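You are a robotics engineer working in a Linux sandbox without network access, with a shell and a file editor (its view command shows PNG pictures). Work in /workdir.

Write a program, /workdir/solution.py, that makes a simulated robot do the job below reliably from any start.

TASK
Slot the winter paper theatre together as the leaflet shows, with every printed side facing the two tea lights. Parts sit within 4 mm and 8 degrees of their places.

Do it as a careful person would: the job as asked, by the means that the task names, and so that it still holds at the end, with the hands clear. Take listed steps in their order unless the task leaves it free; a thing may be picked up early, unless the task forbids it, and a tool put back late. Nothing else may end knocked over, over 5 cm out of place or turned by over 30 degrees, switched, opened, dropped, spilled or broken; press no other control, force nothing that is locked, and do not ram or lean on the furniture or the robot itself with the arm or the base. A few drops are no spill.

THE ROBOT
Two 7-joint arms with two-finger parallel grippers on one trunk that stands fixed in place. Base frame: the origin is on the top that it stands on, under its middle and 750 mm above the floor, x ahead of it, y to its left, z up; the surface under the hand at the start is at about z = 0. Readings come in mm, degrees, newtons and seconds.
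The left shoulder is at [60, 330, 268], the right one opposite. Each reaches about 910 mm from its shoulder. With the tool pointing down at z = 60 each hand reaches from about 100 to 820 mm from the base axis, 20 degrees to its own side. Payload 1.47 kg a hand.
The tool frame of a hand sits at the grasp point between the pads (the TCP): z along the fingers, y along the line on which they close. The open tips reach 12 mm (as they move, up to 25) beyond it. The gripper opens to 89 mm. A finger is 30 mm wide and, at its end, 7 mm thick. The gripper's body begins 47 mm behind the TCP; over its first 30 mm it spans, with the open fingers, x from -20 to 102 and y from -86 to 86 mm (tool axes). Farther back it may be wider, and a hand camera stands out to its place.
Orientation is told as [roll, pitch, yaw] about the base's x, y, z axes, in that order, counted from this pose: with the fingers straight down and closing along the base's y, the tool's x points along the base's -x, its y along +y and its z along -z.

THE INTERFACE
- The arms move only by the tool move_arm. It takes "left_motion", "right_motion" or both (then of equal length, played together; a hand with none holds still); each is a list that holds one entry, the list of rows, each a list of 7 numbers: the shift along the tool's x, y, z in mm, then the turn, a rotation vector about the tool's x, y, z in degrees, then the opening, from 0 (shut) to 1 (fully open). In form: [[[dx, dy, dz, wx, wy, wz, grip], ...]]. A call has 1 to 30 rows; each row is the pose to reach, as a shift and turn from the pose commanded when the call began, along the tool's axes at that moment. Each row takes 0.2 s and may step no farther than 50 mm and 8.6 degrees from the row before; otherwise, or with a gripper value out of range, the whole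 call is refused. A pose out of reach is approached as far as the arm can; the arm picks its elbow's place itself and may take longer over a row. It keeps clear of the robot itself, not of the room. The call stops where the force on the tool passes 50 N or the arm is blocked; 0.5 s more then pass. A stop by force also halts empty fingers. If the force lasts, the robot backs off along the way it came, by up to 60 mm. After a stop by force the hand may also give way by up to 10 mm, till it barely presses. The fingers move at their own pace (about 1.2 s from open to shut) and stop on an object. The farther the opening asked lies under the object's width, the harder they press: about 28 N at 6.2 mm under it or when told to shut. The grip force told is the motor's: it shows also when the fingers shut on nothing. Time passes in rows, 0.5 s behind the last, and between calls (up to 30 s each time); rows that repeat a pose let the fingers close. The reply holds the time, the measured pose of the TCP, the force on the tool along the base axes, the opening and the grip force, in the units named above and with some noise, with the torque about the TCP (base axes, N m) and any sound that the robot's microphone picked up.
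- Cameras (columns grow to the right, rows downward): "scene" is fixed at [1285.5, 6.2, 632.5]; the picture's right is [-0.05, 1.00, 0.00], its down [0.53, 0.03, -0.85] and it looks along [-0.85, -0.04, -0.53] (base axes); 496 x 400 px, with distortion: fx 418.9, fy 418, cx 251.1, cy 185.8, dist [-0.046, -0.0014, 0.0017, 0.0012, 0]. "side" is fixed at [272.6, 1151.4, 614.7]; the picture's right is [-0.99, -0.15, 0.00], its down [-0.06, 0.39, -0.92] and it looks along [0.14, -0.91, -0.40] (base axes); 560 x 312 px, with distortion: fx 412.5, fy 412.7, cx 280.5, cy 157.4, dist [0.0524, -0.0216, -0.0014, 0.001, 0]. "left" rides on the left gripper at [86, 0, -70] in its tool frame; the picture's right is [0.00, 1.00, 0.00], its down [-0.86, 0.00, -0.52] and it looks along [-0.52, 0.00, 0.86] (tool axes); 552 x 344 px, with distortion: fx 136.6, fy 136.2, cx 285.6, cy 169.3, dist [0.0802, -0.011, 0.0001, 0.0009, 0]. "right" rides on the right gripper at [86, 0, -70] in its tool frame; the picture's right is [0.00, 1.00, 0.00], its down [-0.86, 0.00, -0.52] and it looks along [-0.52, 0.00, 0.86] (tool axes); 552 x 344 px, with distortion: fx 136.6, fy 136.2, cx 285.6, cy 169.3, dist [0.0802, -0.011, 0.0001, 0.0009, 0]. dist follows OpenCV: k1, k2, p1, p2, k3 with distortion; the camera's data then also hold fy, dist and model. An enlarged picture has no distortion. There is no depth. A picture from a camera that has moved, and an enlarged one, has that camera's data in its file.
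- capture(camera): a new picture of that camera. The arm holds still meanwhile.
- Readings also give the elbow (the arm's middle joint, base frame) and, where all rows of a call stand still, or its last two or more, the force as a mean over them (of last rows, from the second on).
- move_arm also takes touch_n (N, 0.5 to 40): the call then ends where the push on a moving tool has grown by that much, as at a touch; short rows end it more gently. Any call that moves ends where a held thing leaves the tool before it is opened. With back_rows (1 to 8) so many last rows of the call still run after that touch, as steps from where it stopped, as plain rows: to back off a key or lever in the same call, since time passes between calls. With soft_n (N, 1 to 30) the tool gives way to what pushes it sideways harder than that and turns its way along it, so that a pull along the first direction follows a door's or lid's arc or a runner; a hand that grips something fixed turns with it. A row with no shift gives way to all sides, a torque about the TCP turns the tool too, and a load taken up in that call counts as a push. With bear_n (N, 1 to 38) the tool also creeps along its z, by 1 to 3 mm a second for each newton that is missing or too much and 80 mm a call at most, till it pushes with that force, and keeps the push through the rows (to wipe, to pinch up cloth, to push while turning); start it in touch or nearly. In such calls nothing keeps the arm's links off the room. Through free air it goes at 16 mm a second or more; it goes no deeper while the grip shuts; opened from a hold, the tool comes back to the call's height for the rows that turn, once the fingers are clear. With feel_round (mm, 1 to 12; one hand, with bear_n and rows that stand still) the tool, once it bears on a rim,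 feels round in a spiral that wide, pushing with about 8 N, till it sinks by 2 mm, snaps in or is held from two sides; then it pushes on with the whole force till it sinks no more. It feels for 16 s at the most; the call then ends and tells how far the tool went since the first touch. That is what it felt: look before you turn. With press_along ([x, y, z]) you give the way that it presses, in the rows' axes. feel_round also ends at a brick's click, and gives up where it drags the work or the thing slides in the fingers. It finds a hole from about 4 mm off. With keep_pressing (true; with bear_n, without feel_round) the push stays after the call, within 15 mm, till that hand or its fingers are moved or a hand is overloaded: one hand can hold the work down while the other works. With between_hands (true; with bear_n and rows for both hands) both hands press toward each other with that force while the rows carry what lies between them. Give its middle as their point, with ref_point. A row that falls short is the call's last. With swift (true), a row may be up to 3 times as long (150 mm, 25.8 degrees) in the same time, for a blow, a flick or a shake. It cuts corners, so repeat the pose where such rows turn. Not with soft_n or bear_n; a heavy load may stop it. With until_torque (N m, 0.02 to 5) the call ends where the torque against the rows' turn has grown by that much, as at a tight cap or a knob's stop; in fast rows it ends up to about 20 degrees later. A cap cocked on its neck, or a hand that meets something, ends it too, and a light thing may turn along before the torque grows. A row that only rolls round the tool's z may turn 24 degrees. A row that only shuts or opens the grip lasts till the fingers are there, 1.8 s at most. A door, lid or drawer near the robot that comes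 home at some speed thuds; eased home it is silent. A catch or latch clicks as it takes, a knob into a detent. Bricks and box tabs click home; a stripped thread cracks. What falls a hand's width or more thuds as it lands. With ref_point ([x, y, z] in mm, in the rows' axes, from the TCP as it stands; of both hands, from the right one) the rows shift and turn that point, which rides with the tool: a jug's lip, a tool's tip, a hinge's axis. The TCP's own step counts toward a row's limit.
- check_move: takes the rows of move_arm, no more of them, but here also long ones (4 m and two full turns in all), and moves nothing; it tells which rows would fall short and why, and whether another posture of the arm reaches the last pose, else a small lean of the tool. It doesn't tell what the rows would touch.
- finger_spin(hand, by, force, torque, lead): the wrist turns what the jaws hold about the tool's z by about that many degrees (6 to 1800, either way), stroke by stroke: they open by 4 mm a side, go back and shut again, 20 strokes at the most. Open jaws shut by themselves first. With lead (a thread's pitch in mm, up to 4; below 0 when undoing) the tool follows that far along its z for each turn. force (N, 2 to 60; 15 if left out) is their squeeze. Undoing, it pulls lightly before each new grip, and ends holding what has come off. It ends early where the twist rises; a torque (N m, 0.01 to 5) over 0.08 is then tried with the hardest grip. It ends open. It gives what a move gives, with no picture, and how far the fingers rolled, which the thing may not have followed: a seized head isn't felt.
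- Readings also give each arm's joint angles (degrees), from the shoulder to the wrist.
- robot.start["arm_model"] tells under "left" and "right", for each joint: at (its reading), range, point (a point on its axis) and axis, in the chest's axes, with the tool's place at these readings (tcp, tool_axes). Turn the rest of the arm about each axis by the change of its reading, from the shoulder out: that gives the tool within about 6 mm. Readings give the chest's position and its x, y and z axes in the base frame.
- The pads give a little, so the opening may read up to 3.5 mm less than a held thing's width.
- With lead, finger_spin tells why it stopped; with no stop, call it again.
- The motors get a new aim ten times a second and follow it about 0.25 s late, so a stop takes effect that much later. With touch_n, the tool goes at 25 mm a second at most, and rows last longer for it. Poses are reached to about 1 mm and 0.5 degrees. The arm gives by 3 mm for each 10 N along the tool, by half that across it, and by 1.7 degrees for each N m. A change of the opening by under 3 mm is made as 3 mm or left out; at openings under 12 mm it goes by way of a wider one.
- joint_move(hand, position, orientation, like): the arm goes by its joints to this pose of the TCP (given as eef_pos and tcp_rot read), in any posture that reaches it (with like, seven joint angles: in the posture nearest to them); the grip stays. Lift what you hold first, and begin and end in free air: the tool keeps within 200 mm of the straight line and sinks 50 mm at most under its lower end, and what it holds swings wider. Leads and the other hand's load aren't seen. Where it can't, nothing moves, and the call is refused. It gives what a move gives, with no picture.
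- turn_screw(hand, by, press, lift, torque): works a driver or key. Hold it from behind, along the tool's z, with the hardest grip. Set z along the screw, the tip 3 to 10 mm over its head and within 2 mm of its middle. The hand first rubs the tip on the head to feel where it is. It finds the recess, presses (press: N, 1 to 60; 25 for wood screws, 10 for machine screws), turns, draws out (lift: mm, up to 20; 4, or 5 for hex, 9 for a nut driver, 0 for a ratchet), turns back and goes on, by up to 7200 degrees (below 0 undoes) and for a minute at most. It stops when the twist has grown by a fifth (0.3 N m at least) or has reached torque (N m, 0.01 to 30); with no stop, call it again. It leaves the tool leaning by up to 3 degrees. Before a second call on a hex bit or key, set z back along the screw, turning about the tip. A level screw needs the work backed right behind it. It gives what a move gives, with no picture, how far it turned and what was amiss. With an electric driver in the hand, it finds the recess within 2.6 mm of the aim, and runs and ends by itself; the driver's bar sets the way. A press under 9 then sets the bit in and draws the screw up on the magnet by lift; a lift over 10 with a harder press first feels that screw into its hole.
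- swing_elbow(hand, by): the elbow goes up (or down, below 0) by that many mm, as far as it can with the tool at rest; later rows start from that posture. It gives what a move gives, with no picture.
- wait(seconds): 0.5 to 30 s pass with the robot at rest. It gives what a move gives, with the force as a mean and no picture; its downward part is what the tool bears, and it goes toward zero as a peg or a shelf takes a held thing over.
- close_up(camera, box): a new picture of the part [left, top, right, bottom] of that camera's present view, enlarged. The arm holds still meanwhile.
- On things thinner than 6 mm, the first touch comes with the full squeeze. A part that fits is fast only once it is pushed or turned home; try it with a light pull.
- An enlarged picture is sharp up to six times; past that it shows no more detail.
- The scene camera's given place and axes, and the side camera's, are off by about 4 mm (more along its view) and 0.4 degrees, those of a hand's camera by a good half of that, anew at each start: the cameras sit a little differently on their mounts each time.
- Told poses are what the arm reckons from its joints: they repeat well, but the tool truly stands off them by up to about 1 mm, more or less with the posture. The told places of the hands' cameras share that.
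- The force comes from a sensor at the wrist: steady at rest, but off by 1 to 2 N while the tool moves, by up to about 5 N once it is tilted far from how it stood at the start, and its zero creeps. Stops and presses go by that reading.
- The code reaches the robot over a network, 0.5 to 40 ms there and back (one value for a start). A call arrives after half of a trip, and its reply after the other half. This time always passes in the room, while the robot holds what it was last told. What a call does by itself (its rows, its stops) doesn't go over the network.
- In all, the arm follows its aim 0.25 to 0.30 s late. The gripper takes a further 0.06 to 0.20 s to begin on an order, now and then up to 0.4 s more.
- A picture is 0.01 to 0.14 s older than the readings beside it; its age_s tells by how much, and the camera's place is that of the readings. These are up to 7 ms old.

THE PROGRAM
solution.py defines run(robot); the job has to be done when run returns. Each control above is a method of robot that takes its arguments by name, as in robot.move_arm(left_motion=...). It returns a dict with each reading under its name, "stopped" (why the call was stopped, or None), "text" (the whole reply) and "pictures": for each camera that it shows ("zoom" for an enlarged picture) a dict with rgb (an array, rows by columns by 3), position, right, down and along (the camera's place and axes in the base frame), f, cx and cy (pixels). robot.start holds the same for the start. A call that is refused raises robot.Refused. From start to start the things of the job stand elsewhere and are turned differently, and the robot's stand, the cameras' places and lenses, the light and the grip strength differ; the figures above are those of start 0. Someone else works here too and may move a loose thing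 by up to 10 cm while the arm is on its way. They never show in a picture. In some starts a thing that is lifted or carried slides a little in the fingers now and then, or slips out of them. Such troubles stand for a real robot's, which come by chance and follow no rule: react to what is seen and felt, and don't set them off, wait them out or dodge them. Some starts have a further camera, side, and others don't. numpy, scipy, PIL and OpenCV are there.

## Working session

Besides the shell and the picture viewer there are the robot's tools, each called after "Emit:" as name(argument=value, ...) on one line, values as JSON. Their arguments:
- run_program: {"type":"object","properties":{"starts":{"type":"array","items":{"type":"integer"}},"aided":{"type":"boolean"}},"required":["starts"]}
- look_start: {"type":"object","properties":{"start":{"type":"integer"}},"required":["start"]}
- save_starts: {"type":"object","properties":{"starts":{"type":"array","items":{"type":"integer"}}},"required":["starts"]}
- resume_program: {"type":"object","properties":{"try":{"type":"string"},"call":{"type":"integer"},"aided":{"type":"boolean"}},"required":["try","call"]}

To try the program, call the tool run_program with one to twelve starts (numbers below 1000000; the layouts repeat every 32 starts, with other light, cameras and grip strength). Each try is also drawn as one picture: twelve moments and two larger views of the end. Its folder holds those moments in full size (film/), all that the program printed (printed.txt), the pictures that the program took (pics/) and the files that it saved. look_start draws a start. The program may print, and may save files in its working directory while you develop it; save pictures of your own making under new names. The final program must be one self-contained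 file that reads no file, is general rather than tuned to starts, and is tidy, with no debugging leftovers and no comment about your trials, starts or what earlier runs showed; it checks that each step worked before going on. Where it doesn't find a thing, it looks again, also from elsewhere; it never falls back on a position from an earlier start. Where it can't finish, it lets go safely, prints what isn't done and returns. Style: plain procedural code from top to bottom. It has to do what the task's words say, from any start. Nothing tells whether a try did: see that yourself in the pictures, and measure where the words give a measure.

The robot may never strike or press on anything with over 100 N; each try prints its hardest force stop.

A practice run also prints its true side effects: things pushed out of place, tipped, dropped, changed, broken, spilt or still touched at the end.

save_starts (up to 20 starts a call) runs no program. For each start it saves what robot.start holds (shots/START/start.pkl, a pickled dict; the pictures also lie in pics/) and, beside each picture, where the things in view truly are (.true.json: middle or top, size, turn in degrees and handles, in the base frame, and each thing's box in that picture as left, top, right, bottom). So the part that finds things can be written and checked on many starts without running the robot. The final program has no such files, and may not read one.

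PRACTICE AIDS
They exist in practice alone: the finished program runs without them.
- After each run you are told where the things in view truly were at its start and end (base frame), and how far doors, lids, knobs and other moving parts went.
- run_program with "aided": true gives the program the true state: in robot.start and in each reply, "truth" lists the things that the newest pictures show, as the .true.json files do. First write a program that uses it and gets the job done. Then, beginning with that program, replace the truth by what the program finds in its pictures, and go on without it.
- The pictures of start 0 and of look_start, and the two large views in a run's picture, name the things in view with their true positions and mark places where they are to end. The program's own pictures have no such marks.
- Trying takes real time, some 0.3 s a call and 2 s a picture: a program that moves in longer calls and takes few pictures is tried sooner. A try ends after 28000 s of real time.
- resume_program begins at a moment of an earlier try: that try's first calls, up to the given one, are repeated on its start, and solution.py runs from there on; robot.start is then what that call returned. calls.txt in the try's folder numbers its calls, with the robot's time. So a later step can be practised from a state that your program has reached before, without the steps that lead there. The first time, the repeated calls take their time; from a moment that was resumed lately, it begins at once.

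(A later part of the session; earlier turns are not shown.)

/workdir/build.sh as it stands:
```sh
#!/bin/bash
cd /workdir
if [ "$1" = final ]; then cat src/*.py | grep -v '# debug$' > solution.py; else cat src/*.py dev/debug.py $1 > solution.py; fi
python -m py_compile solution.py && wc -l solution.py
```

```bash
cd /workdir && awk 'length>120 && !/# debug$/ {print FILENAME": "FNR}' src/*.py; cat dev/q11.py; cat dev/mock.py | head -60; cat dev/inject2.py; cat dev/debug.py
```

```text
"""replay bad light cases through stand_up (kinematic)."""
exec(open('dev/q7.py').read().replace("'q7' in","'zz' in"))
for seed,k,F in pickle.load(open(sys.argv[1],'rb')):
    if F[2,3]>17 and norm(diff(layout(seed) and state["poses"]["stage"],F)[:2])<125 and ground_under(F[:3,3])>17: continue
    ready(seed); n=list(LIGHTS)[k%2]; t=time.time()
    if k%2: state['parts']['first tea light']=('stage',PARTS['first tea light']['on_stage'])
    def search_fallen_light(name): set_loose(name,F); return True
    LOG.clear()
    try: stand_up(n); su='ok'
    except Unfinished: su='NO'
    builtins.print(seed,k,round(np.degrees(np.arccos(F[2,2]))),diff(state['poses']['stage'],F).round()[:2],round(float(ground_under(F[:3,3]))),su,[l.strip().replace(n,'') for l in LOG if 'stand up' in l or 'shove ' in l],round(time.time()-t),flush=True)
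"""kinematic mock: planning and routes without vision.  mock.py [-v] seeds...   (seed<32: layout as is)"""
import os; os.environ['OMP_NUM_THREADS']=os.environ['OPENBLAS_NUM_THREADS']='1'
exec(open('dev/t4.py').read().replace("__name__=='__main__'","0"))
import builtins,traceback
VERB='-v' in sys.argv; LOG=[]
def print(*a,**k):
    LOG.append(' '.join(map(str,a)))
    if VERB: builtins.print(*a,**k)
class Mock:
    class Refused(Exception): pass
    def __init__(s,st): s.r={k:v for k,v in st.items() if k not in('pictures','arm_model')}; s.r['stopped']=None; s.over=[]; s.n=0; s.refusals=0; s.short=[]
    def put(s,hand,tool,J):
        s.r=dict(s.r); s.r[hand+'_eef_pos']=tool[:3,3].tolist(); s.r[hand+'_tcp_rot']=Rotation.from_matrix((tool@DOWN)[:3,:3]).as_euler('xyz',degrees=True).tolist(); s.r[hand+'_joint angles']=list(J)
    def joint_move(s,hand,position,orientation,like):
        s.n+=1; arm=state['arms'][hand]; T=forward(arm,np.linspace(s.r[hand+'_joint angles'],like,30))[0]; P=T[:,:3,3]; d=P[-1]-P[0]
        t=np.clip((P-P[0])@d/(d@d+1e-9),0,1)
        if norm(P-P[0]-t[:,None]*d,axis=1).max()>200 or P[:,2].min()<min(P[0,2],P[-1,2])-50 or (np.array(like)<arm['range'][:,0]).any() or (np.array(like)>arm['range'][:,1]).any(): s.refusals+=1; raise s.Refused('path')
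        o=other(hand); base=state['arms'][o]['point'][0,:2]; L=[(np.r_[base,0.],np.r_[base,268.],63)]+[(a[0],b[0],r) for a,b,r in arm_links(state['arms'][o],np.array([s.r[o+'_joint angles']]))]
        if min(distances_to(hand_boxes(T[-1],20),np.linspace(a,b,20)).min()-r for a,b,r in L)<7: s.refusals+=100; raise s.Refused('other')
        for n,(sup,loc) in state['parts'].items():
            if sup==hand:
                m=at(inv(state['poses']['stage']),(T@loc)[:,:3,3]); s.over.append((n,(norm(np.diff(m,axis=0),axis=1)*((np.abs(m[1:,0])<85)&(m[1:,1]>-45)&(m[1:,1]<95))).sum()))
        s.put(hand,pose(*position,*orientation[::-1])@DOWN,like); return s.r
    def move_arm(s,**k):
        s.n+=1
        for hand in HANDS:
            if hand+'_motion' in k:
                tool=tool_pose(hand)@twist(np.array(k[hand+'_motion'][0][-1][:6])); J,room=solve_joints(state['arms'][hand],[tool])
                if room[0]<-2: s.short.append((hand,round(room[0])))
                s.put(hand,tool,J[0]); w=state['openings'][hand]; s.r[hand+'_grip_width']={0:2.7,35:38.8,31.5:35.4}.get(w,w)
        return s.r
    def wait(s,seconds): return s.r
def still_there(*a): return True
def in_place(*a): return True
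def search(*a): return True
def lower(hand,support,local,back,on_top): glide(hand,state['poses'][support]@local); return 0
def search_card(name): print('SEARCH',name); return []
real_sighting=sighting
def sighting(*a): return None
def look(*a): return None
def refit(s,n,frames,*a): return frames[0]
def support_for(*a): return 1
def measure_held(n): pass
def search_light(n): print('SEARCH',n); return True
def search_fallen_light(n): return True
def free(boxes,others,gap): return box_gap(boxes,others)>gap
def foot(): return [box(state['poses']['leaflet'],(-212,212),(-2,186),(0,30)),*fixed_boxes()[1:]]+[box(pose(*a['point'][0,:2]),(-65,65),(-65,65),(0,100)) for a in state['arms'].values()]
def layout(seed):
    setup(seed%32); P=state['poses']; rng=np.random.default_rng(seed); state['judged']=np.eye(4)
    state['cameras']={k:as_view(v) for k,v in start(seed%32)['pictures'].items()}
    for h in HANDS: state['cameras'][h]['pose']=inv(tool_pose(h))@state['cameras'][h]['pose']
    if seed>=32:
        S=P['stage']
        for _ in range(3000):
            P['stage']=pose(*rng.uniform(-70,70,2)*(rng.random()<.7))@S@pose(yaw=rng.uniform(0,360))
            if free([low_boxes()[1]],low_boxes()[2:]+foot()+standing_boxes(),10) and P['stage'][0,3]<590: break
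        else: P['stage']=S
        for n in LIGHTS:
            L=P[n]
            for _ in range(300*(rng.random()<.5)):

_deliver = deliver; _DONE = set()
def deliver(name, tried):
    rng = np.random.default_rng(int(abs(state["poses"]["leaflet"][0, 3] * 70)) + len(name) * 31)
    if name in LIGHTS and name not in _DONE:
        _DONE.add(name); hand, held = state["parts"][name]
        goal = state["poses"]["stage"] @ PARTS[name]["on_stage"]; now = tool_pose(hand)
        for _ in range(20):
            t = rng.uniform(0.1, 0.95); T = pose(*((goal - part_pose(name))[:2, 3] * t + rng.normal(0, 12, 2)), rng.uniform(0, 120)) @ now
            if comfort(hand, [T], 45)[0] > 10 and box_gap(held_boxes(hand, T), standing_boxes()) > 15: bring(hand, T); break
        print("INJECT", name, part_pose(name)[:3, 3].round()); w = state["openings"][hand]; c = middle_of(name)
        glide(hand, tool_pose(hand) @ pose(pitch=rng.normal(0, 8), roll=rng.normal(0, 4)))
        set_grip(hand, grip_width(hand) + 8)
        try: set_grip(hand, w); call("wait", seconds=0.5)
        except Dropped:
            state["parts"][name] = ("nowhere", part_pose(name))
            call("wait", seconds=1); look("scene", around(pose(*c[:2]), 200))
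            print("   LANDED", [(t["centre"], t["tilt"], at(inv(state["poses"]["stage"]), t["centre"]).round()) for t in _TRUTH["last"] if "light" in t["name"]])
            raise
    _deliver(name, tried)


import pickle as _pk, time as _time
np.set_printoptions(precision=2, suppress=True, linewidth=200)
_OFF = {"deer": np.array([-2, 0, 0]), "fox": np.array([3.3, 0, 0]), "sleigh": np.array([1.3, 0, 0])}
_N = [0]; _call = call; _CALLS = [0]; _TRUTH = {}
_NAMES = {"cottage": "cottage", "deer": "deer", "fox": "fox", "snowman": "snowman", "sleigh": "sleigh", "night sky": "night sky", "hill": "hill", "forest": "forest", "icicles": "icicle", "curtain": "curtain", "first comb": "comb", "second comb": "comb", "moon crest": "moon", "star crest": "star", "first tea light": "light", "second tea light": "light"}
def call(control, **a):
    _CALLS[0] += 1
    r = _call(control, **a)
    if r.get("stopped") and "as much as was asked" not in str(r["stopped"]): print("   STOP", control, r["stopped"])
    if r.get("sound") or "sound" in r.get("text", ""): print("   SOUND", [l for l in r["text"].splitlines() if "sound" in l])
    if "truth" in r: _TRUTH["last"] = r["truth"]
    return r
def draw(view, frame, edges, tag=""):
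    im = np.clip(view["rgb"], 0, 255).astype(np.uint8).copy()
    for u, v in zip(*project(view, at(frame, edges[:, 0]))):
        if abs(u) < 3000 and abs(v) < 3000: cv2.circle(im, (int(round(u * 8)), int(round(v * 8))), 5, (255, 0, 0), -1, cv2.LINE_AA, 3)
    cv2.imwrite(f"fit{_CALLS[0]:04d}{tag}.jpg", im[..., ::-1])
def tell(hand, name, tag):
    if "truth" not in state["robot"].start and not _TRUTH: return
    F = part_pose(name); h = 35 if name in LIGHTS else CARDS[name]["height"]; c = at(F, [0, 0, h / 2])
    view = look("scene", at(F, grid([-90, 90], [-90, 90], [-20, h + 30])))
    if tag in ("near", "stuck", "lifted"): keep(f"{name}_scene_{tag}", view, hand=hand, name=name)
    L = [t for t in _TRUTH.get("last", []) if _NAMES[name] in t["name"]]
    if not L: print("   [", tag, "not in truth ] w", grip_width(hand), "call", _CALLS[0]); return
    t = min(L, key=lambda t: norm(t["centre"] - c))
    print("   [", tag, at(inv(F), t["centre"]).round(1) - [0, 0, h / 2] - _OFF.get(name, 0), "yaw", round((t["yaw"] - yaw_of(F) + 180) % 360 - 180), "tilt", t["tilt"], "] w", grip_width(hand), "call", _CALLS[0])
def checkpoint(name):
    print("==", name, "call", _CALLS[0], "t", state["reading"]["clock"])
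    _pk.dump({k: v for k, v in state.items() if k not in ("robot", "reading")} | {"cameras": {k: {**v, "rgb": v["rgb"].astype(np.uint8)[..., :1] * 0} for k, v in state["cameras"].items()}}, open(f"state_{name.replace(' ', '_')}.pkl", "wb"))

def _stage_truth():
    look("scene", at(state["poses"]["stage"], grid([-110, 110], [-110, 110], [0, 170])))
    T = _TRUTH.get("last", []); s = [t for t in T if "stage" in t["name"]]
    if not s: return {}
    F = pose(*s[0]["centre"][:2], 0, yaw_of(state["poses"]["stage"])); out = {}
    for n in PARTS:
        if state["parts"].get(n, ("",))[0] in ("stage",) + HANDS:
            c = at(PARTS[n]["on_stage"], [0, 0, (35 if n in LIGHTS else CARDS[n]["height"]) / 2]); L = [t for t in T if _NAMES[n] in t["name"]]
            if L:
                t = min(L, key=lambda t: norm(at(inv(F), t["centre"]) - c)); out[n] = (at(inv(F), t["centre"]) - c - _OFF.get(n, 0), t["tilt"], (t["yaw"] - s[0]["yaw"] + 180) % 360 - 180)
    return out
def leans():
    if not _TRUTH: return
    print("   leans", " ".join(f"{n.replace(' ', '')[:6]}:{d[1]:.1f}/{t}" for n, (d, t, _) in _stage_truth().items() if n in list(PARTS)[4:13]))
def finale():
    if not _TRUTH: return
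    T = _stage_truth(); bad = {n: (d.round(1).tolist(), t, y) for n, (d, t, y) in T.items() if n != "moon crest" and (norm(d) > 2.5 or t > 3 or (n in CARDS and n not in COMBS and abs(y) > 3))}
    print("FINALE t", state["reading"]["clock"], "calls", _CALLS[0], "seen", len(T), "worst", round(max([norm(d) for d, _, _ in T.values()], default=0), 1), "odd", bad, _FAILS,)
_PICS = []
def keep(tag, view, **more):
    _pk.dump(dict(tag=tag, view={**view, "rgb": cv2.imencode(".png", view["rgb"].astype(np.uint8))[1]}, state={k: state[k] for k in ("poses", "parts", "openings", "corrections")}, reading={k: v for k, v in state["reading"].items() if k not in ("pictures", "truth")}, truth=_TRUTH.get("last"), **more), open(f"v{_CALLS[0]:04d}_{tag.replace(' ', '_')}.pkl", "wb"))
def own(hand, name, tag):
    F = part_pose(name); w = 22 if name in LIGHTS else CARDS[name]["width"] / 2; h = 35 if name in LIGHTS else CARDS[name]["height"]
    keep(f"{name}_{tag}", look(hand, at(F, grid([-w - 8, w + 8], [-10, 10], [-10, h]))), hand=hand, name=name)
_measure = measure
def measure(view, thing, reach):
    keep("m_" + thing, view); return _measure(view, thing, reach)

_FAILS = []
def soft_install(name):
    try: install(name)
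    except Unfinished as e:
        print("UNFINISHED", e); _FAILS.append(str(e)); let_go()
        if state["parts"][name][0] == name or "cannot be found" in str(e) and name in str(e): return
        if "no hand" not in str(e): raise
def overlay(v, name, F, im=None, size=330):
    im = (v["rgb"] if im is None else im); c = at(F, [0, 0, CARDS[name]["height"] / 2]); u, w = [float(a[0]) for a in project(v, c[None])]
    r = (max(CARDS[name]["width"], CARDS[name]["height"]) * .62 + 15) * v["f"] / at(inv(v["pose"]), c)[2]; s = size / 2 / r
    M = np.array([[s, 0, size / 2 - u * s], [0, s, size / 2 - w * s]]); out = cv2.warpAffine(np.clip(im, 0, 255).astype(np.uint8), M, (size, size), flags=cv2.INTER_CUBIC)
    for C in SHAPES[name]:
        P = np.c_[project(v, at(F, np.insert(C, 1, 0, 1)))]; cv2.polylines(out, [np.int32((P @ M[:, :2].T + M[:, 2]) * 8)], True, (255, 0, 255) if facing(v, F[None])[0] > 0 else (0, 255, 0), 1, cv2.LINE_AA, 3)
    return out
def show(sightings, name, F, tag, **more):
    if name in CARDS: cv2.imwrite(f"s{_CALLS[0]:04d}_{tag}_{name.replace(' ', '_')}.jpg", np.vstack([np.hstack([overlay(v, name, F, im(v)) for v in sightings]) for im in (lambda v: None, lambda v: 255 * v["map"][..., [0, 0, 0]])])[..., ::-1])
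    _pk.dump(dict(name=name, frame=F, **more, views=[{k: (cv2.imencode(".png", x.astype(np.uint8))[1] if k == "rgb" else x.astype(np.float16) if k in ("map", "tones") else x) for k, x in v.items()} for v in sightings], state={k: state[k] for k in ("poses", "parts", "openings", "corrections")}, reading={k: v for k, v in state["reading"].items() if k not in ("pictures", "truth")}, truth=_TRUTH.get("last")), open(f"s{_CALLS[0]:04d}_{tag}_{name.replace(' ', '_')}.pkl", "wb"))
_print = print; _LOG = open("log.txt", "w"); _T0 = _time.time()
def print(*a, **k):
    _print(f"{_CALLS[0]:4d}", *a, **k, file=_LOG, flush=True)
    if a and str(a[0]).startswith(("The ", "Slipped", "Stopped", "UNFIN", "FINALE")): _print(*a)
```

```bash
cd /workdir && (time timeout 500 python dev/q11.py dev/badlights0.pkl) 2>&1 | tail -40
```

```text
0 1 92 [-44. 136.] 0 ok ['stand up  7.0 [ 12.   0.  -7.   0. 142.   0.] 43.0 figure rack'] 41
0 5 135 [-76. 367.] 5 ok ['stand up  7.0 [ 14.   0.  -5.   0. 135.   0.] 58.0 panel rack'] 41
0 6 135 [-131.   26.] 0 ok ['stand up  7.0 [ 14.   0.  -5.   0. 135.   0.] 48.0 panel rack'] 37
3 1 0 [-45. 126.] 0 NO ['stand up  -104.0 [-20.   0.  15.   0. -90.   0.] -5.0 stage'] 20
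5 0 135 [-100. -125.] 0 ok ['stand up  9.0 [ 19.   0.   1.   0. 112.   0.] 85.0 figure rack'] 38
9 0 135 [100. 245.] 0 ok ['stand up  0.0 [ -18.    0.   -9.   -0. -135.   -0.] 1.0 figure rack'] 36
12 3 0 [118. -84.] 0 ok ['stand up  1.0 [-3.  0. 30.  0.  7.  0.] 3.0 figure rack'] 44
13 2 0 [-125.   77.] 0 NO ['stand up  -104.0 [ -13.    0.  -14.   -0. -150.   -0.] -5.0 stage'] 25
13 6 92 [-121.   73.] 0 NO ['stand up  -104.0 [ 18.   0.  -1.   0. 135.   0.] -4.0 stage'] 22
14 5 135 [  63. -139.] 0 ok ['stand up  8.0 [ -16.    0.   -3.   -0. -127.   -0.] 45.0 figure rack'] 33

real	5m41.833s
user	5m37.668s
sys	0m2.518s
```

```bash
cd /workdir && cat src/10_head.py src/40_arm.py src/50_move.py
```

```text
"""Slots the winter paper theatre together in the order of its leaflet.

Lengths are in mm and angles in degrees. A pose is a 4 x 4 matrix in the base frame. A card's own frame has its
origin in the middle of its lower edge, x along that edge, z up and the printed side toward -y. The front of the
stage, with the tea lights, is toward -y as well.
"""
from contextlib import suppress
from functools import cache
from itertools import cycle, islice

import cv2
import numpy as np
from numpy.linalg import inv, norm
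from scipy.ndimage import gaussian_filter
from scipy.spatial.transform import Rotation

HANDS = ("left", "right")


class Unfinished(Exception):
    """Why the job cannot go on."""


class Dropped(Exception):
    """The part has left the fingers."""


# ---------------------------------------------------------------- the arm and what it may touch

DOWN = np.diag([-1.0, 1.0, -1.0, 1.0])
# The shifts and turns that shut jaws leave open: they centre a part between them and turn it flat to their pads.
ALONG_PADS = np.diag([1, 0, 1, 0, 1, 0])


def forward(arm, joints):
    """For rows of joint angles: the tool's poses, and a point on each joint's axis and its direction."""
    turn, shift = np.tile(np.eye(3), (len(joints), 1, 1)), np.tile(arm["chest"], (len(joints), 1))
    points, axes = [], []
    for i, change in enumerate((joints - arm["at"]).T):
        points.append(turn @ arm["point"][i] + shift)
        axes.append(turn @ arm["axis"][i])
        step = Rotation.from_rotvec(axes[i] * change[:, None], degrees=True).as_matrix()
        turn, shift = step @ turn, (step @ (shift - points[i])[..., None])[..., 0] + points[i]
    tools = np.tile(np.eye(4), (len(joints), 1, 1))
    tools[:, :3, :3], tools[:, :3, 3] = turn @ arm["tool_axes"].T, turn @ arm["tcp"] + shift
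    return tools, np.stack(points, 1), np.stack(axes, 1)


def solve_joints(arm, tools):
    """Elbow-up joint angles for the tool poses, and the room that each leaves to the arm's limits in degrees."""
    tools = np.asarray(tools)
    side = -np.sign(arm["point"][0, 1])
    bearing = np.degrees(np.arctan2(*(tools[:, :2, 3] - arm["point"][0, :2]).T[::-1]))
    yaws = np.array([yaw_of(tool) for tool in tools])
    joints = np.tile([0.0, 10, -arm["swivel"], 90, 0, 80, 0], (len(tools), 1))
    joints[:, 0], joints[:, 6] = side * bearing + arm["swivel"], -side * ((yaws - bearing) % 360 - 180)
    free = [0, 1, 3, 4, 5, 6]
    for _ in range(18):
        now, points, axes = forward(arm, joints)
        turn = Rotation.from_matrix(tools[:, :3, :3] @ now[:, :3, :3].transpose(0, 2, 1)).as_rotvec()
        miss = np.c_[tools[:, :3, 3] - now[:, :3, 3], 200 * turn]
        slopes = np.dstack([np.cross(axes, now[:, None, :3, 3] - points), 200 * axes])[:, free]
        step = np.linalg.solve(slopes @ slopes.transpose(0, 2, 1) + 200 * np.eye(6), slopes @ miss[..., None])
        joints[:, free] += np.degrees(np.clip(step[..., 0], -0.3, 0.3))
    joints[:, 6] = (joints[:, 6] + 180) % 360 - 180
    room = np.minimum(joints - arm["range"][:, 0], arm["range"][:, 1] - joints).min(1)
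    room = np.minimum(room, np.minimum(joints[:, 3] - 28, joints[:, 5] - 10))
    return joints, np.where(norm(miss, axis=1) < 1, room, -norm(miss, axis=1))


def box(frame, x, y, z):
    """A box that spans these ranges of the frame: its pose, with its half sizes in the last row."""
    result = frame @ pose(sum(x) / 2, sum(y) / 2, sum(z) / 2)
    result[3, :3] = [abs(end - start) / 2 for start, end in (x, y, z)]
    return result


def round_boxes(frame, radius, height):
    """Boxes that together make an upright cylinder."""
    return [box(frame @ pose(yaw=yaw), (-radius, radius), (-0.43 * radius, 0.43 * radius), (0, height))
            for yaw in (0, 45, 90, 135)]


def top_of(each):
    return each[2, 3] + np.abs(each[2, :3]) @ each[3, :3]


def distances_to(boxes, points):
    """How far each of the points lies outside each of the boxes."""
    boxes = np.asarray(boxes)
    inside = np.einsum("...bi,bij->...bj", points[..., None, :] - boxes[:, :3, 3], boxes[:, :3, :3])
    return norm(np.maximum(np.abs(inside) - boxes[:, 3, :3], 0), axis=-1)


def tip_reach(width):
    """How far the finger tips stand beyond the TCP at this opening."""
    return np.sqrt(55 ** 2 - (width / 2 - 8.6) ** 2) - 30


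def hand_boxes(tool, width):
    tip, half = tip_reach(width), width / 2
    boxes = [box(tool, (-20, 20), (-max(52, half + 42), max(52, half + 42)), (-50, tip - 58)),
             box(tool, (-38, 38), (-52, 52), (-150, -47)),
             box(tool, (-58, 0), (-25, 25), (-122, -78)),
             box(tool, (0, 102), (-24, 24), (-92, -53))]
    for side in (-1, 1):
        for thick, back, front in ((7, 12, 0), (12, 34, 12), (18, 60, 34)):
            boxes.append(box(tool, (-15.5, 15.5), (side * half, side * (half + thick)), (tip - back, tip - front)))
    return boxes


def box_gap(ones, others):
    """The least gap between two sets of boxes, along the axes that part them; negative where they overlap."""
    a, b = np.asarray(ones)[:, None], np.asarray(others)[None]
    a_axes, b_axes = np.broadcast_arrays(a[..., :3, :3].swapaxes(2, 3), b[..., :3, :3].swapaxes(2, 3))
    crossed = np.cross(a_axes[:, :, :, None], b_axes[:, :, None]).reshape(*a_axes.shape[:2], 9, 3)
    axes = np.concatenate([a_axes, b_axes, crossed / (norm(crossed, axis=3, keepdims=True) + 1e-9)], 2)
    gaps = (np.abs(axes @ (a - b)[..., :3, 3:])[..., 0] - (np.abs(axes @ a[..., :3, :3]) * a[..., 3:, :3]).sum(3)
            - (np.abs(axes @ b[..., :3, :3]) * b[..., 3:, :3]).sum(3))
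    return np.where(norm(axes, axis=3) > 0.9, gaps, -np.inf).max(2).min()


def arm_links(arm, joints):
    """For rows of joint angles, the arm's links as rods with round ends: start, end and radius."""
    tools, points, axes = forward(arm, joints)
    upward = (points[:, 2] - points[:, 1]) / norm(arm["point"][2] - arm["point"][1])
    housing = points[:, 1] - np.sign(arm["point"][0, 1]) * 88 * axes[:, 1]
    bend = points[:, 4] + axes[:, 4] * ((points[:, 3] - points[:, 4]) * axes[:, 4]).sum(1)[:, None]
    wrist = tools[:, :3, 3] - 247 * tools[:, :3, 2]
    return [(points[:, 1], points[:, 2], 58), (points[:, 2], points[:, 3], 70), (points[:, 3], bend, 60),
            (bend, points[:, 4], 58), (points[:, 4], wrist, 62), (wrist, wrist + 110 * tools[:, :3, 2], 52)] + [
        (start - 18 * upward, start + 140 * upward, 31)
        for start in (housing + ahead * np.cross(axes[:, 1], upward) for ahead in (-25, 25))]


def arm_gaps(arm, joints, boxes):
    """For rows of joint angles, the least gap between the arm's links and the boxes."""
    return np.min([distances_to(boxes, np.linspace(start, end, 16)).min((0, 2)) - radius
                   for start, end, radius in arm_links(arm, joints)], 0)


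# ---------------------------------------------------------------- what is known of the table, and moving over it

# Filled by begin(): the robot and its last reading, the arms and cameras, the opening asked of each hand, the poses
# barred to a hand, the pose of each loose thing, and for each part what it stands on or which hand holds it, with its
# pose there. A part that lies about stands on itself, and one that has to be looked for is "nowhere".
state = {}


def call(control, **arguments):
    reply = getattr(state["robot"], control)(**arguments)
    if "left the tool" in str(reply.get("stopped")):
        reply = {**state["robot"].wait(seconds=0.5), "stopped": reply["stopped"]}
    if "left_eef_pos" in reply:
        state["reading"] = reply
    if any(support in HANDS and not holds(support) for support, _ in state["parts"].values()):
        raise Dropped
    return reply


def other(hand):
    return HANDS[hand == "left"]


def tool_pose(hand):
    roll, pitch, yaw = state["reading"][hand + "_tcp_rot"]
    return pose(*state["reading"][hand + "_eef_pos"], yaw, pitch, roll) @ DOWN


def grip_width(hand):
    return state["reading"][hand + "_grip_width"]


def holds(hand):
    return grip_width(hand) > state["openings"][hand] + 1.3


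def raised(frame, by):
    return pose(z=by) @ frame


def part_boxes(name, frame):
    if name in LIGHTS:
        return [*round_boxes(frame, 17.2, 17), box(frame, (-4, 4), (-4, 4), (17, 35))]
    whole = (-CARDS[name]["width"] / 2, CARDS[name]["width"] / 2, CARDS[name]["height"])
    return [box(frame, (left, right), (-1.5, 1.5), (0, top)) for left, right, top in BLOCKS.get(name, [whole])]


def part_pose(name):
    support, local = state["parts"][name]
    return (tool_pose(support) if support in HANDS else state["poses"][support]) @ local


def middle_of(name):
    return at(part_pose(name), [0, 0, PARTS[name]["height"] / 2])


def set_loose(name, frame):
    state["poses"][name], state["parts"][name] = frame, (name, np.eye(4))


def note_lost(name):
    state["parts"][name] = ("nowhere", part_pose(name))


def fixed_boxes():
    """The leaflet, then the pole that leans back between the arms, its bracket and its round foot."""
    return [box(state["poses"]["leaflet"] @ LEAFLET_LEAN, (-212, 212), (-2, 3), (0, 300)),
            box(pose(-10, 0, 110, pitch=-15), (-22, 22), (-22, 22), (0, 640)),
            box(np.eye(4), (-118, 76), (-27, 27), (75, 108)), *round_boxes(np.eye(4), 47, 75)]


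def base_boxes(hand):
    """The base of that arm, as wide as the housing on its shoulder swings."""
    return round_boxes(pose(*state["arms"][hand]["point"][0, :2]), 125, 450)


def standing_boxes(without=None):
    """The parts that stand on the table, in a rack or on the stage."""
    return [each for name, (support, _) in state["parts"].items() if name != without and support not in HANDS
            for each in part_boxes(name, part_pose(name))]


def grounds():
    """The table, the stage, and the racks' plates, trays and trays' rims: each as its colour and its box."""
    poses = state["poses"]
    found = [("table", box(np.eye(4), (-999, 1999), (-1999, 1999), (-99, 0))),
             ("stage", box(poses["stage"], (-95, 95), (-100, 100), (0, 18)))]
    for rack, (x, y, half_x, half_y) in TRAYS.items():
        tray = poses[rack] @ pose(x, y)
        found.append(("tray", box(tray, (-half_x, half_x), (-half_y, half_y), (0, 5))))
        for side in (-1, 1):
            found.append(("tray", box(tray, (side * half_x, side * (half_x - 4)), (-half_y, half_y), (0, 11))))
            found.append(("tray", box(tray, (-half_x, half_x), (side * half_y, side * (half_y - 4)), (0, 11))))
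        found += [("wood", box(poses[rack] @ pose(x, y), (-half_x, half_x), (-half_y, half_y), (0, 13)))
                  for x, y, half_x, half_y in PLATES[rack]]
    return found


def low_boxes():
    return [each for _, each in grounds()]


def ground_under(points):
    """The height of the table, tray, plate or stage under each point."""
    boxes = np.array(low_boxes())
    tops = [top_of(each) for each in boxes]
    boxes[:, 3, 2] = np.inf
    return np.where(distances_to(boxes, points) == 0, tops, 0).max(-1)


def yaw_near(point):
    """How the stage or the rack is turned that stands nearest to the point."""
    boxes = [each for ground, each in grounds() if ground in ("stage", "wood")]
    return yaw_of(boxes[distances_to(boxes, point).argmin()])


def held_boxes(hand, tool):
    return [each for name, (support, local) in state["parts"].items() if support == hand
            for each in part_boxes(name, tool @ local)]


def comfort(hand, tools, width, rise=0, own=(), name=None):
    """For each tool pose, the least clearance on the way straight down to it from `rise` higher; below 0 where it
    is out of reach, touches something or lies under a barred pose. Only the fingers may be close to the boxes `own`
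    of the part in hand."""
    arm, heights = state["arms"][hand], np.linspace(0, rise, 3 if rise else 1)
    joints, room = solve_joints(arm, [raised(tool, height) for tool in tools for height in heights])
    scores = np.minimum(2 * room, arm_gaps(arm, joints, fixed_boxes())).reshape(len(tools), -1).min(1)
    for barred in (target for each, target in state["barred"] if each == hand):
        scores[[norm(untwist(inv(barred) @ raised(tool, (barred - tool)[2, 3]))) < 25 for tool in tools]] = -99
    fixed, loose = fixed_boxes() + base_boxes(other(hand)), standing_boxes(name) + low_boxes()
    widths = np.broadcast_to(width, len(tools))
    for i in np.flatnonzero(scores > -5):
        scores[i] = min(scores[i], 2 * arm_gaps(arm, joints[i * len(heights)][None], loose)[0])
        for height in heights:
            boxes = hand_boxes(raised(tools[i], height), widths[i])
            finger_gap = box_gap(boxes[4:], loose)
            scores[i] = min(scores[i], box_gap(boxes, fixed) - 5, 4 * box_gap(boxes[:4], loose + list(own)),
                            99 if finger_gap > 0.8 else finger_gap - 10)
    return scores


def route_clearance(hand, route):
    """The least clearance of arm, hand and load while the joints go straight from posture to posture."""
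    arm = state["arms"][hand]
    joints = np.concatenate([np.linspace(start, end, 2 + int(np.abs(end - start).max() / 5))
                             for start, end in zip(route[:-1], route[1:])])
    resting = tool_pose(other(hand))
    boxes = (fixed_boxes() + standing_boxes() + low_boxes() + hand_boxes(resting, grip_width(other(hand)))
             + held_boxes(other(hand), resting))
    base = base_boxes(other(hand))
    return min(arm_gaps(arm, joints, boxes).min(),
               *(box_gap(hand_boxes(tool, grip_width(hand)) + held_boxes(hand, tool), boxes + base)
                 for tool in forward(arm, joints)[0]))


def joint_move(hand, joints, tool):
    call("joint_move", hand=hand, position=tool[:3, 3].tolist(), like=joints.tolist(),
         orientation=Rotation.from_matrix((tool @ DOWN)[:3, :3]).as_euler("xyz", degrees=True).tolist())


def routes_to(hand, target):
    """Yields the routes of postures to the target that keep clear: the direct ones first, then the higher ones, and
    last those that pass closer to things than is wished."""
    arm, start = state["arms"][hand], np.array(state["reading"][hand + "_joint angles"], float)
    (goal, *above), (_, *rooms) = solve_joints(arm, [raised(target, height) for height in (0, 60, 120)])
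    wanted = min(20, route_clearance(hand, [start, start]) - 3, route_clearance(hand, [goal, goal]) - 3)
    routes, close = [[start, goal]] if abs(goal[0] - start[0]) < 50 else [], []
    for over in np.outer((0, 8, 16, 28, 42), (0, -1, 0, 0, 0, 1, 0)):
        routes += [[start, (start + goal) / 2 + over, goal],
                   [start, start + over, (start + goal) / 2 + over, goal + over, goal]]
        routes += [[start, start + over, (start + high) / 2 + over, high, goal]
                   for high, room in zip(above, rooms) if room > 2 and abs(high[6] - goal[6]) < 90]
    for route in routes:
        clearance = route_clearance(hand, route)
        if clearance >= wanted:
            yield route
        elif clearance > 4:
            close.append((clearance, route))
    yield from (route for _, route in sorted(close, key=lambda option: -option[0]))


def travel(hand, target):
    """Takes the hand through free air to the target; tells if it got there."""
    for _ in range(3):
        for route in routes_to(hand, target):
            try:
                for joints in route[1:-1]:
                    joint_move(hand, joints, forward(state["arms"][hand], joints[None])[0][0])
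                joint_move(hand, route[-1], target)
            except state["robot"].Refused:
                print("   refused")  # debug
                if np.abs(state["reading"][hand + "_joint angles"] - route[0]).max() < 2:
                    continue
            break
        call("wait", seconds=0.8)
        if norm(untwist(inv(tool_pose(hand)) @ target)) < 6:
            return True
    return False


def grip_of(hand):
    """The opening asked of the hand, from 0 to 1."""
    return float(np.clip((state["openings"][hand] + 1.6) / 92.8, 0, 1)) if state["openings"][hand] else 0.0


def glide(hand, target, step=25, **options):
    """Moves the tool straight to the target, `step` mm a row; tells why it stopped short, if it did."""
    while True:
        way = untwist(inv(tool_pose(hand)) @ target)
        count = int(np.ceil(max(norm(way[:3]) / step, norm(way[3:]) / 5, 1)))
        rows = [[*(way * min(i / count, 1)).tolist(), grip_of(hand)] for i in range(1, min(count + 1, 29) + 1)]
        stopped = call("move_arm", **{hand + "_motion": [rows]}, **options)["stopped"]
        if stopped or count <= 29:
            return stopped


def set_grip(hand, width, back=0):
    """Opens or shuts the fingers to that width, while the tool draws back by so much."""
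    state["openings"][hand] = width
    call("move_arm", **{hand + "_motion": [[[0, 0, -float(back), 0, 0, 0, grip_of(hand)]] * 3]})


def lift(hand, by):
    """Raises the tool, slowly at first."""
    top = raised(tool_pose(hand), by)
    glide(hand, raised(tool_pose(hand), min(by, 16)), 4)
    glide(hand, top)


def park(hand):
    side = np.sign(state["arms"][hand]["point"][0, 1])
    target = pose(330, 540 * side, 390, 180) @ DOWN
    return norm(tool_pose(hand)[:3, 3] - target[:3, 3]) < 20 or travel(hand, target)


def bring(hand, target):
    """Gets the other hand out of the way, then this one to the target, if need be by way of its own rest. Tells if it
    got there; if not, the target is barred, so that another is chosen."""
    arrived = park(other(hand)) and (travel(hand, target) or park(hand) and travel(hand, target))
    if not arrived:
        print("   BARRED", hand, untwist(target @ DOWN).round())  # debug
        state["barred"].append((hand, target))
    return arrived
```

```bash
cd /workdir && rm -rf dev/src_v9 && cp -r src dev/src_v9 && (timeout 550 python dev/mock.py 0:4 2>&1 | tail -8) ; ./build.sh dev/inject2.py
```

```text
0 ok | low [] shift [3, -2, 0] over [178, 152, 142] ref 0 short [] [] 25 s
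1 ok | low [] shift [0, 4, 0] over [155, 151, 168] ref 0 short [] [] 34 s
2 ok | low [] shift [-6, -2, 0] over [0, 0, 0] ref 0 short [] [] 22 s
3 ok | low [(4, 'sleigh')] shift [-10, 30, 0] over [0, 0, 184] ref 0 short [] [] 151 s
2370 solution.py
```

Emit:
run_program(starts=[195,202,213,198,210,216], aided=true)

```text
start 195: the program ran to its end; ended at 1602 s after 932 calls; force stops 0; side effects: none; picture: runs/051_start195/film.png
truly, at the start (base frame, mm): theatre stage middle [495.0, 4.0, 9.0], turned -96.0 degrees; curtain panel middle [540.0, -392.0, 61.0], turned 80.0 degrees; icicle panel middle [621.0, -406.0, 61.0], turned 80.0 degrees; forest panel middle [502.0, -385.0, 61.0], turned 80.0 degrees; hill panel middle [581.0, -399.0, 61.0], turned 80.0 degrees; night sky panel middle [463.0, -378.0, 61.0], turned 80.0 degrees; card cottage middle [515.0, 245.0, 37.0], turned 98.0 degrees; card deer middle [505.0, 313.0, 34.0], turned 98.0 degrees; card fox middle [563.0, 291.0, 29.0], turned 98.0 degrees; card snowman middle [554.0, 352.0, 34.0], turned 98.0 degrees; card sleigh middle [573.0, 225.0, 23.0], turned 98.0 degrees; notched comb middle [562.0, -277.0, 20.0], turned 170.0 degrees; battery tea light middle [475.0, 406.0, 23.0], turned -108.0 degrees; notched comb middle [568.0, -240.0, 20.0], turned 170.0 degrees; battery tea light middle [626.0, 269.0, 23.0], turned 155.0 degrees; star crest middle [455.0, 272.0, 28.0], turned 98.0 degrees
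truly, at the end (base frame, mm): theatre stage middle [533.0, -10.0, 9.0], turned -96.0 degrees; curtain panel middle [498.0, -7.0, 62.0], turned -95.0 degrees; icicle panel middle [528.0, -10.0, 62.0], turned -96.0 degrees; forest panel middle [558.0, -13.0, 62.0], turned -96.0 degrees; hill panel middle [588.0, -15.0, 62.0], turned -96.0 degrees; night sky panel middle [618.0, -18.0, 62.0], turned -96.0 degrees; card cottage middle [601.0, -39.0, 38.0], turned -95.0 degrees; card deer middle [575.0, 4.0, 35.0], turned -96.0 degrees; card fox middle [540.0, -40.0, 30.0], turned -96.0 degrees; card snowman middle [517.0, 32.0, 35.0], turned -96.0 degrees; card sleigh middle [463.0, -4.0, 24.0], turned -96.0 degrees; notched comb middle [552.0, -76.0, 117.0], turned 175.0 degrees; battery tea light middle [469.0, 59.0, 30.0], turned 126.0 degrees; notched comb middle [564.0, 51.0, 117.0], turned 175.0 degrees; battery tea light middle [458.0, -64.0, 30.0], turned -30.0 degrees; star crest middle [498.0, -8.0, 143.0], turned -95.0 degrees
Slipped out of the fingers: the first tea light.
Slipped out of the fingers: the second tea light.
The theatre is put together.
FINALE t 1602.4 calls 932 seen 15 worst 1.4 odd {} []

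start 202: the program ran to its end; ended at 2273 s after 1201 calls; force stops 0; side effects: none; picture: runs/051_start202/film.png
truly, at the start (base frame, mm): theatre stage middle [490.0, 166.0, 9.0], turned -93.0 degrees; curtain panel middle [557.0, -190.0, 61.0], turned 85.0 degrees; icicle panel middle [639.0, -197.0, 61.0], turned 85.0 degrees; forest panel middle [520.0, -187.0, 61.0], turned 85.0 degrees; hill panel middle [600.0, -194.0, 61.0], turned 85.0 degrees; night sky panel middle [480.0, -183.0, 61.0], turned 85.0 degrees; card cottage middle [511.0, 406.0, 37.0], turned 89.0 degrees; card deer middle [513.0, 474.0, 34.0], turned 89.0 degrees; card fox middle [567.0, 444.0, 29.0], turned 89.0 degrees; card snowman middle [568.0, 505.0, 34.0], turned 89.0 degrees; card sleigh middle [566.0, 376.0, 23.0], turned 89.0 degrees; notched comb middle [570.0, -74.0, 20.0], turned 175.0 degrees; battery tea light middle [636.0, 525.0, 23.0], turned 134.0 degrees; notched comb middle [573.0, -37.0, 20.0], turned 175.0 degrees; battery tea light middle [620.0, 425.0, 23.0], turned 83.0 degrees; star crest middle [457.0, 442.0, 28.0], turned 89.0 degrees
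truly, at the end (base frame, mm): theatre stage middle [521.0, 174.0, 9.0], turned -93.0 degrees; curtain panel middle [486.0, 176.0, 62.0], turned -93.0 degrees; icicle panel middle [516.0, 175.0, 62.0], turned -93.0 degrees; forest panel middle [546.0, 173.0, 62.0], turned -93.0 degrees; hill panel middle [576.0, 172.0, 62.0], turned -93.0 degrees; night sky panel middle [606.0, 171.0, 62.0], turned -93.0 degrees; card cottage middle [590.0, 149.0, 38.0], turned -93.0 degrees; card deer middle [562.0, 190.0, 35.0], turned -92.0 degrees; card fox middle [530.0, 144.0, 30.0], turned -92.0 degrees; card snowman middle [503.0, 216.0, 35.0], turned -93.0 degrees; card sleigh middle [451.0, 177.0, 24.0], turned -93.0 degrees; notched comb middle [543.0, 109.0, 117.0], turned -3.0 degrees; battery tea light middle [454.0, 240.0, 30.0], turned -173.0 degrees; notched comb middle [549.0, 237.0, 117.0], turned 177.0 degrees; battery tea light middle [448.0, 115.0, 30.0], turned 29.0 degrees; star crest middle [486.0, 177.0, 143.0], turned -92.0 degrees
Slipped out of the fingers: the deer.
Slipped out of the fingers: the snowman.
Slipped out of the fingers: the icicles.
Slipped out of the fingers: the first tea light.
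Slipped out of the fingers: the first tea light.
Slipped out of the fingers: the second tea light.
The theatre is put together.
FINALE t 2272.9 calls 1197 seen 15 worst 1.5 odd {} []

start 213: the program ran to its end; ended at 1057 s after 660 calls; force stops 0; side effects: none; picture: runs/051_start213/film.png
truly, at the start (base frame, mm): theatre stage middle [507.0, -224.0, 9.0], turned -119.0 degrees; curtain panel middle [564.0, -565.0, 61.0], turned 94.0 degrees; icicle panel middle [647.0, -559.0, 61.0], turned 94.0 degrees; forest panel middle [527.0, -567.0, 61.0], turned 94.0 degrees; hill panel middle [607.0, -562.0, 61.0], turned 94.0 degrees; night sky panel middle [487.0, -570.0, 61.0], turned 94.0 degrees; card cottage middle [514.0, 50.0, 37.0], turned 90.0 degrees; card deer middle [514.0, 118.0, 34.0], turned 90.0 degrees; card fox middle [569.0, 88.0, 29.0], turned 90.0 degrees; card snowman middle [569.0, 150.0, 34.0], turned 90.0 degrees; card sleigh middle [569.0, 21.0, 23.0], turned 90.0 degrees; notched comb middle [559.0, -448.0, 20.0], turned -176.0 degrees; battery tea light middle [610.0, 182.0, 23.0], turned -138.0 degrees; notched comb middle [556.0, -411.0, 20.0], turned -176.0 degrees; battery tea light middle [344.0, 60.0, 18.0], turned 53.0 degrees; star crest middle [459.0, 85.0, 28.0], turned 90.0 degrees
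truly, at the end (base frame, mm): theatre stage middle [537.0, -221.0, 9.0], turned -120.0 degrees; curtain panel middle [506.0, -203.0, 62.0], turned -120.0 degrees; icicle panel middle [532.0, -218.0, 62.0], turned -120.0 degrees; forest panel middle [558.0, -234.0, 62.0], turned -120.0 degrees; hill panel middle [584.0, -248.0, 62.0], turned -120.0 degrees; night sky panel middle [610.0, -263.0, 62.0], turned -120.0 degrees; card cottage middle [587.0, -274.0, 38.0], turned -120.0 degrees; card deer middle [581.0, -225.0, 35.0], turned -120.0 degrees; card fox middle [531.0, -251.0, 30.0], turned -119.0 degrees; card snowman middle [539.0, -177.0, 35.0], turned -120.0 degrees; card sleigh middle [475.0, -188.0, 24.0], turned -120.0 degrees; notched comb middle [527.0, -289.0, 117.0], turned 150.0 degrees; battery tea light middle [506.0, -133.0, 30.0], turned -30.0 degrees; notched comb middle [590.0, -178.0, 117.0], turned -30.0 degrees; battery tea light middle [446.0, -240.0, 30.0], turned 24.0 degrees; star crest middle [507.0, -203.0, 143.0], turned -120.0 degrees
Slipped out of the fingers: the first tea light.
Slipped out of the fingers: the second tea light.
The theatre is put together.
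FINALE t 1056.9 calls 660 seen 15 worst 1.0 odd {} []

start 198: the program ran to its end; ended at 1401 s after 798 calls; force stops 0; side effects: none; picture: runs/051_start198/film.png
truly, at the start (base frame, mm): theatre stage middle [571.0, -129.0, 9.0], turned -74.0 degrees; curtain panel middle [564.0, -475.0, 61.0], turned 98.0 degrees; icicle panel middle [646.0, -464.0, 61.0], turned 98.0 degrees; forest panel middle [527.0, -480.0, 61.0], turned 98.0 degrees; hill panel middle [606.0, -470.0, 61.0], turned 98.0 degrees; night sky panel middle [487.0, -485.0, 61.0], turned 98.0 degrees; card cottage middle [514.0, 150.0, 37.0], turned 90.0 degrees; card deer middle [514.0, 218.0, 34.0], turned 90.0 degrees; card fox middle [569.0, 188.0, 29.0], turned 90.0 degrees; card snowman middle [569.0, 250.0, 34.0], turned 90.0 degrees; card sleigh middle [569.0, 121.0, 23.0], turned 90.0 degrees; notched comb middle [551.0, -359.0, 20.0], turned -172.0 degrees; battery tea light middle [462.0, 307.0, 23.0], turned -7.0 degrees; notched comb middle [546.0, -322.0, 20.0], turned -172.0 degrees; battery tea light middle [643.0, 170.0, 23.0], turned 116.0 degrees; star crest middle [459.0, 185.0, 28.0], turned 90.0 degrees
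truly, at the end (base frame, mm): theatre stage middle [572.0, -122.0, 9.0], turned -74.0 degrees; curtain panel middle [539.0, -131.0, 62.0], turned -74.0 degrees; icicle panel middle [567.0, -123.0, 62.0], turned -74.0 degrees; forest panel middle [596.0, -115.0, 62.0], turned -74.0 degrees; hill panel middle [625.0, -106.0, 62.0], turned -74.0 degrees; night sky panel middle [654.0, -98.0, 62.0], turned -74.0 degrees; card cottage middle [646.0, -123.0, 38.0], turned -74.0 degrees; card deer middle [606.0, -94.0, 35.0], turned -74.0 degrees; card fox middle [590.0, -147.0, 30.0], turned -74.0 degrees; card snowman middle [542.0, -89.0, 35.0], turned -74.0 degrees; card sleigh middle [506.0, -142.0, 24.0], turned -74.0 degrees; notched comb middle [614.0, -176.0, 117.0], turned -164.0 degrees; battery tea light middle [523.0, -200.0, 30.0], turned -152.0 degrees; notched comb middle [579.0, -53.0, 117.0], turned -164.0 degrees; battery tea light middle [488.0, -81.0, 30.0], turned 92.0 degrees; star crest middle [539.0, -131.0, 143.0], turned -74.0 degrees
Slipped out of the fingers: the moon crest.
Slipped out of the fingers: the first tea light.
Slipped out of the fingers: the first tea light.
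Slipped out of the fingers: the second tea light.
The theatre is put together.
FINALE t 1400.7 calls 796 seen 15 worst 1.6 odd {} []

start 210: the program ran to its end; ended at 1471 s after 860 calls; force stops 0; side effects: none; picture: runs/051_start210/film.png
truly, at the start (base frame, mm): theatre stage middle [533.0, -25.0, 9.0], turned 159.0 degrees; curtain panel middle [552.0, -407.0, 61.0], turned 95.0 degrees; icicle panel middle [634.0, -399.0, 61.0], turned 95.0 degrees; forest panel middle [515.0, -410.0, 61.0], turned 95.0 degrees; hill panel middle [595.0, -403.0, 61.0], turned 95.0 degrees; night sky panel middle [475.0, -414.0, 61.0], turned 95.0 degrees; card cottage middle [514.0, 250.0, 37.0], turned 90.0 degrees; card deer middle [514.0, 318.0, 34.0], turned 90.0 degrees; card fox middle [569.0, 288.0, 29.0], turned 90.0 degrees; card snowman middle [569.0, 350.0, 34.0], turned 90.0 degrees; card sleigh middle [569.0, 221.0, 23.0], turned 90.0 degrees; notched comb middle [544.0, -290.0, 20.0], turned -175.0 degrees; battery tea light middle [485.0, 412.0, 23.0], turned -5.0 degrees; notched comb middle [541.0, -253.0, 20.0], turned -175.0 degrees; battery tea light middle [341.0, 333.0, 18.0], turned 60.0 degrees; star crest middle [459.0, 285.0, 28.0], turned 90.0 degrees
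truly, at the end (base frame, mm): theatre stage middle [527.0, -27.0, 9.0], turned 159.0 degrees; curtain panel middle [540.0, 6.0, 62.0], turned 159.0 degrees; icicle panel middle [530.0, -22.0, 62.0], turned 159.0 degrees; forest panel middle [519.0, -50.0, 62.0], turned 159.0 degrees; hill panel middle [508.0, -78.0, 62.0], turned 159.0 degrees; night sky panel middle [497.0, -106.0, 62.0], turned 159.0 degrees; card cottage middle [482.0, -85.0, 38.0], turned 159.0 degrees; card deer middle [530.0, -71.0, 35.0], turned 159.0 degrees; card fox middle [497.0, -26.0, 30.0], turned 159.0 degrees; card snowman middle [572.0, -23.0, 35.0], turned 159.0 degrees; card sleigh middle [552.0, 39.0, 24.0], turned 158.0 degrees; notched comb middle [459.0, -27.0, 117.0], turned -111.0 degrees; battery tea light middle [495.0, 61.0, 30.0], turned 29.0 degrees; notched comb middle [579.0, -73.0, 117.0], turned -111.0 degrees; battery tea light middle [611.0, 17.0, 30.0], turned -135.0 degrees; star crest middle [541.0, 6.0, 143.0], turned 159.0 degrees
Slipped out of the fingers: the first tea light.
Slipped out of the fingers: the second tea light.
The theatre is put together.
FINALE t 1471.3 calls 860 seen 15 worst 1.6 odd {} []

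start 216: the program ran to its end; ended at 978 s after 647 calls; force stops 0; side effects: none; picture: runs/051_start216/film.png
truly, at the start (base frame, mm): theatre stage middle [510.0, -190.0, 9.0], turned -18.0 degrees; curtain panel middle [541.0, -584.0, 61.0], turned 81.0 degrees; icicle panel middle [622.0, -598.0, 61.0], turned 81.0 degrees; forest panel middle [504.0, -578.0, 61.0], turned 81.0 degrees; hill panel middle [583.0, -591.0, 61.0], turned 81.0 degrees; night sky panel middle [464.0, -572.0, 61.0], turned 81.0 degrees; card cottage middle [514.0, 50.0, 37.0], turned 90.0 degrees; card deer middle [514.0, 118.0, 34.0], turned 90.0 degrees; card fox middle [569.0, 88.0, 29.0], turned 90.0 degrees; card snowman middle [569.0, 150.0, 34.0], turned 90.0 degrees; card sleigh middle [569.0, 21.0, 23.0], turned 90.0 degrees; notched comb middle [562.0, -469.0, 20.0], turned 171.0 degrees; battery tea light middle [511.0, 190.0, 23.0], turned -34.0 degrees; notched comb middle [568.0, -433.0, 20.0], turned 171.0 degrees; battery tea light middle [609.0, 135.0, 23.0], turned -103.0 degrees; star crest middle [459.0, 85.0, 28.0], turned 90.0 degrees
truly, at the end (base frame, mm): theatre stage middle [511.0, -187.0, 9.0], turned -18.0 degrees; curtain panel middle [499.0, -220.0, 62.0], turned -18.0 degrees; icicle panel middle [509.0, -192.0, 62.0], turned -18.0 degrees; forest panel middle [518.0, -163.0, 62.0], turned -18.0 degrees; hill panel middle [528.0, -135.0, 62.0], turned -18.0 degrees; night sky panel middle [538.0, -106.0, 62.0], turned -18.0 degrees; card cottage middle [553.0, -127.0, 38.0], turned -18.0 degrees; card deer middle [506.0, -143.0, 35.0], turned -19.0 degrees; card fox middle [542.0, -186.0, 30.0], turned -19.0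 degrees; card snowman middle [467.0, -193.0, 35.0], turned -18.0 degrees; card sleigh middle [490.0, -254.0, 24.0], turned -19.0 degrees; notched comb middle [579.0, -183.0, 117.0], turned 71.0 degrees; battery tea light middle [429.0, -234.0, 30.0], turned 89.0 degrees; notched comb middle [458.0, -143.0, 117.0], turned -109.0 degrees; battery tea light middle [547.0, -273.0, 30.0], turned 119.0 degrees; star crest middle [500.0, -220.0, 143.0], turned -19.0 degrees
Slipped out of the fingers: the first tea light.
Slipped out of the fingers: the second tea light.
The theatre is put together.
FINALE t 978.4 calls 647 seen 15 worst 1.3 odd {} []
```

```bash
cd /workdir && diff -r src dev/src_v9 && ./build.sh final && grep -n -i -E "debug|truth|pickle|open\(" solution.py; awk 'length>120' solution.py | wc -l; python -m pyflakes solution.py 2>&1 | head; cat dev/judge.py; cat dev/lastpics.py; ls runs | tail -8
```

```text
2216 solution.py
0
python3.13: No module named pyflakes
"""judge.py FILE: each line 'START <true end list as printed by run_program>'"""
import re,sys,numpy as np
P={'curtain panel':(0,-35,62),'icicle panel':(0,-5,62),'forest panel':(0,25,62),'hill panel':(0,55,62),'night sky panel':(0,85,62),
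'card cottage':(22,70,38),'card deer':(-18,40,35),'card fox':(29.3,10,30),'card snowman':(-40,-20,34.5),'card sleigh':(1.3,-70,23.5),
'notched comb':(64,25,117),'battery tea light':(62,-70,29.5),'star crest':(0,-35,142.5)}
for line in open(sys.argv[1]):
    if not line.strip(): continue
    s,rest=line.split(' ',1)
    L=[(n.strip(),np.array(eval(p)),float(t)) for n,p,t in re.findall(r'([a-z ]+) middle (\[[^\]]*\]), turned (-?[\d.]+)',rest)]
    _,c,t=[l for l in L if l[0]=='theatre stage'][0]
    a=np.radians(t);R=np.array([[np.cos(a),np.sin(a)],[-np.sin(a),np.cos(a)]])
    out=[];sides=[]
    for n,p,tt in L:
        if n not in P: continue
        q=np.r_[R@(p-c)[:2],p[2]];g=np.array(P[n],float);da=(tt-t+180)%360-180
        if n in('notched comb','battery tea light'):
            g[0]*=np.sign(q[0]);sides.append((n,np.sign(q[0])));da=0 if 'light' in n else (tt-t)%180-90
        out.append((round(float(np.linalg.norm(q-g)),1),abs(da),n))
    print(s,'parts',len(out),'both sides',len(set(sides))==4,'worst mm',max(out)[::2],'worst turn',max(o[1] for o in out))
"""lastpics.py OUT RUN...: for each run, the hand's view over the star crest (shows the moon's front) and the last scene zoom"""
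from PIL import Image, ImageDraw
import glob,os,re,sys
runs=sys.argv[2:]
W=Image.new('RGB',(1500,330*len(runs)))
for r,run in enumerate(runs):
    fs=sorted(glob.glob(run+'/pics/*.png'),key=lambda f:int(re.findall(r'/(\d+)_',f)[-1]))
    for i,f in enumerate(fs[-5:-4]+fs[-3:-2]+fs[-1:]):
        im=Image.open(f).convert('RGB'); s=min(500/im.width,330/im.height); W.paste(im.resize((int(im.width*s),int(im.height*s)),Image.LANCZOS),(i*500,r*330))
    ImageDraw.Draw(W).text((4,r*330+4),run,fill=(255,255,0))
W.save(sys.argv[1])
050_start187
050_start191
051_start195
051_start198
051_start202
051_start210
051_start213
051_start216
```

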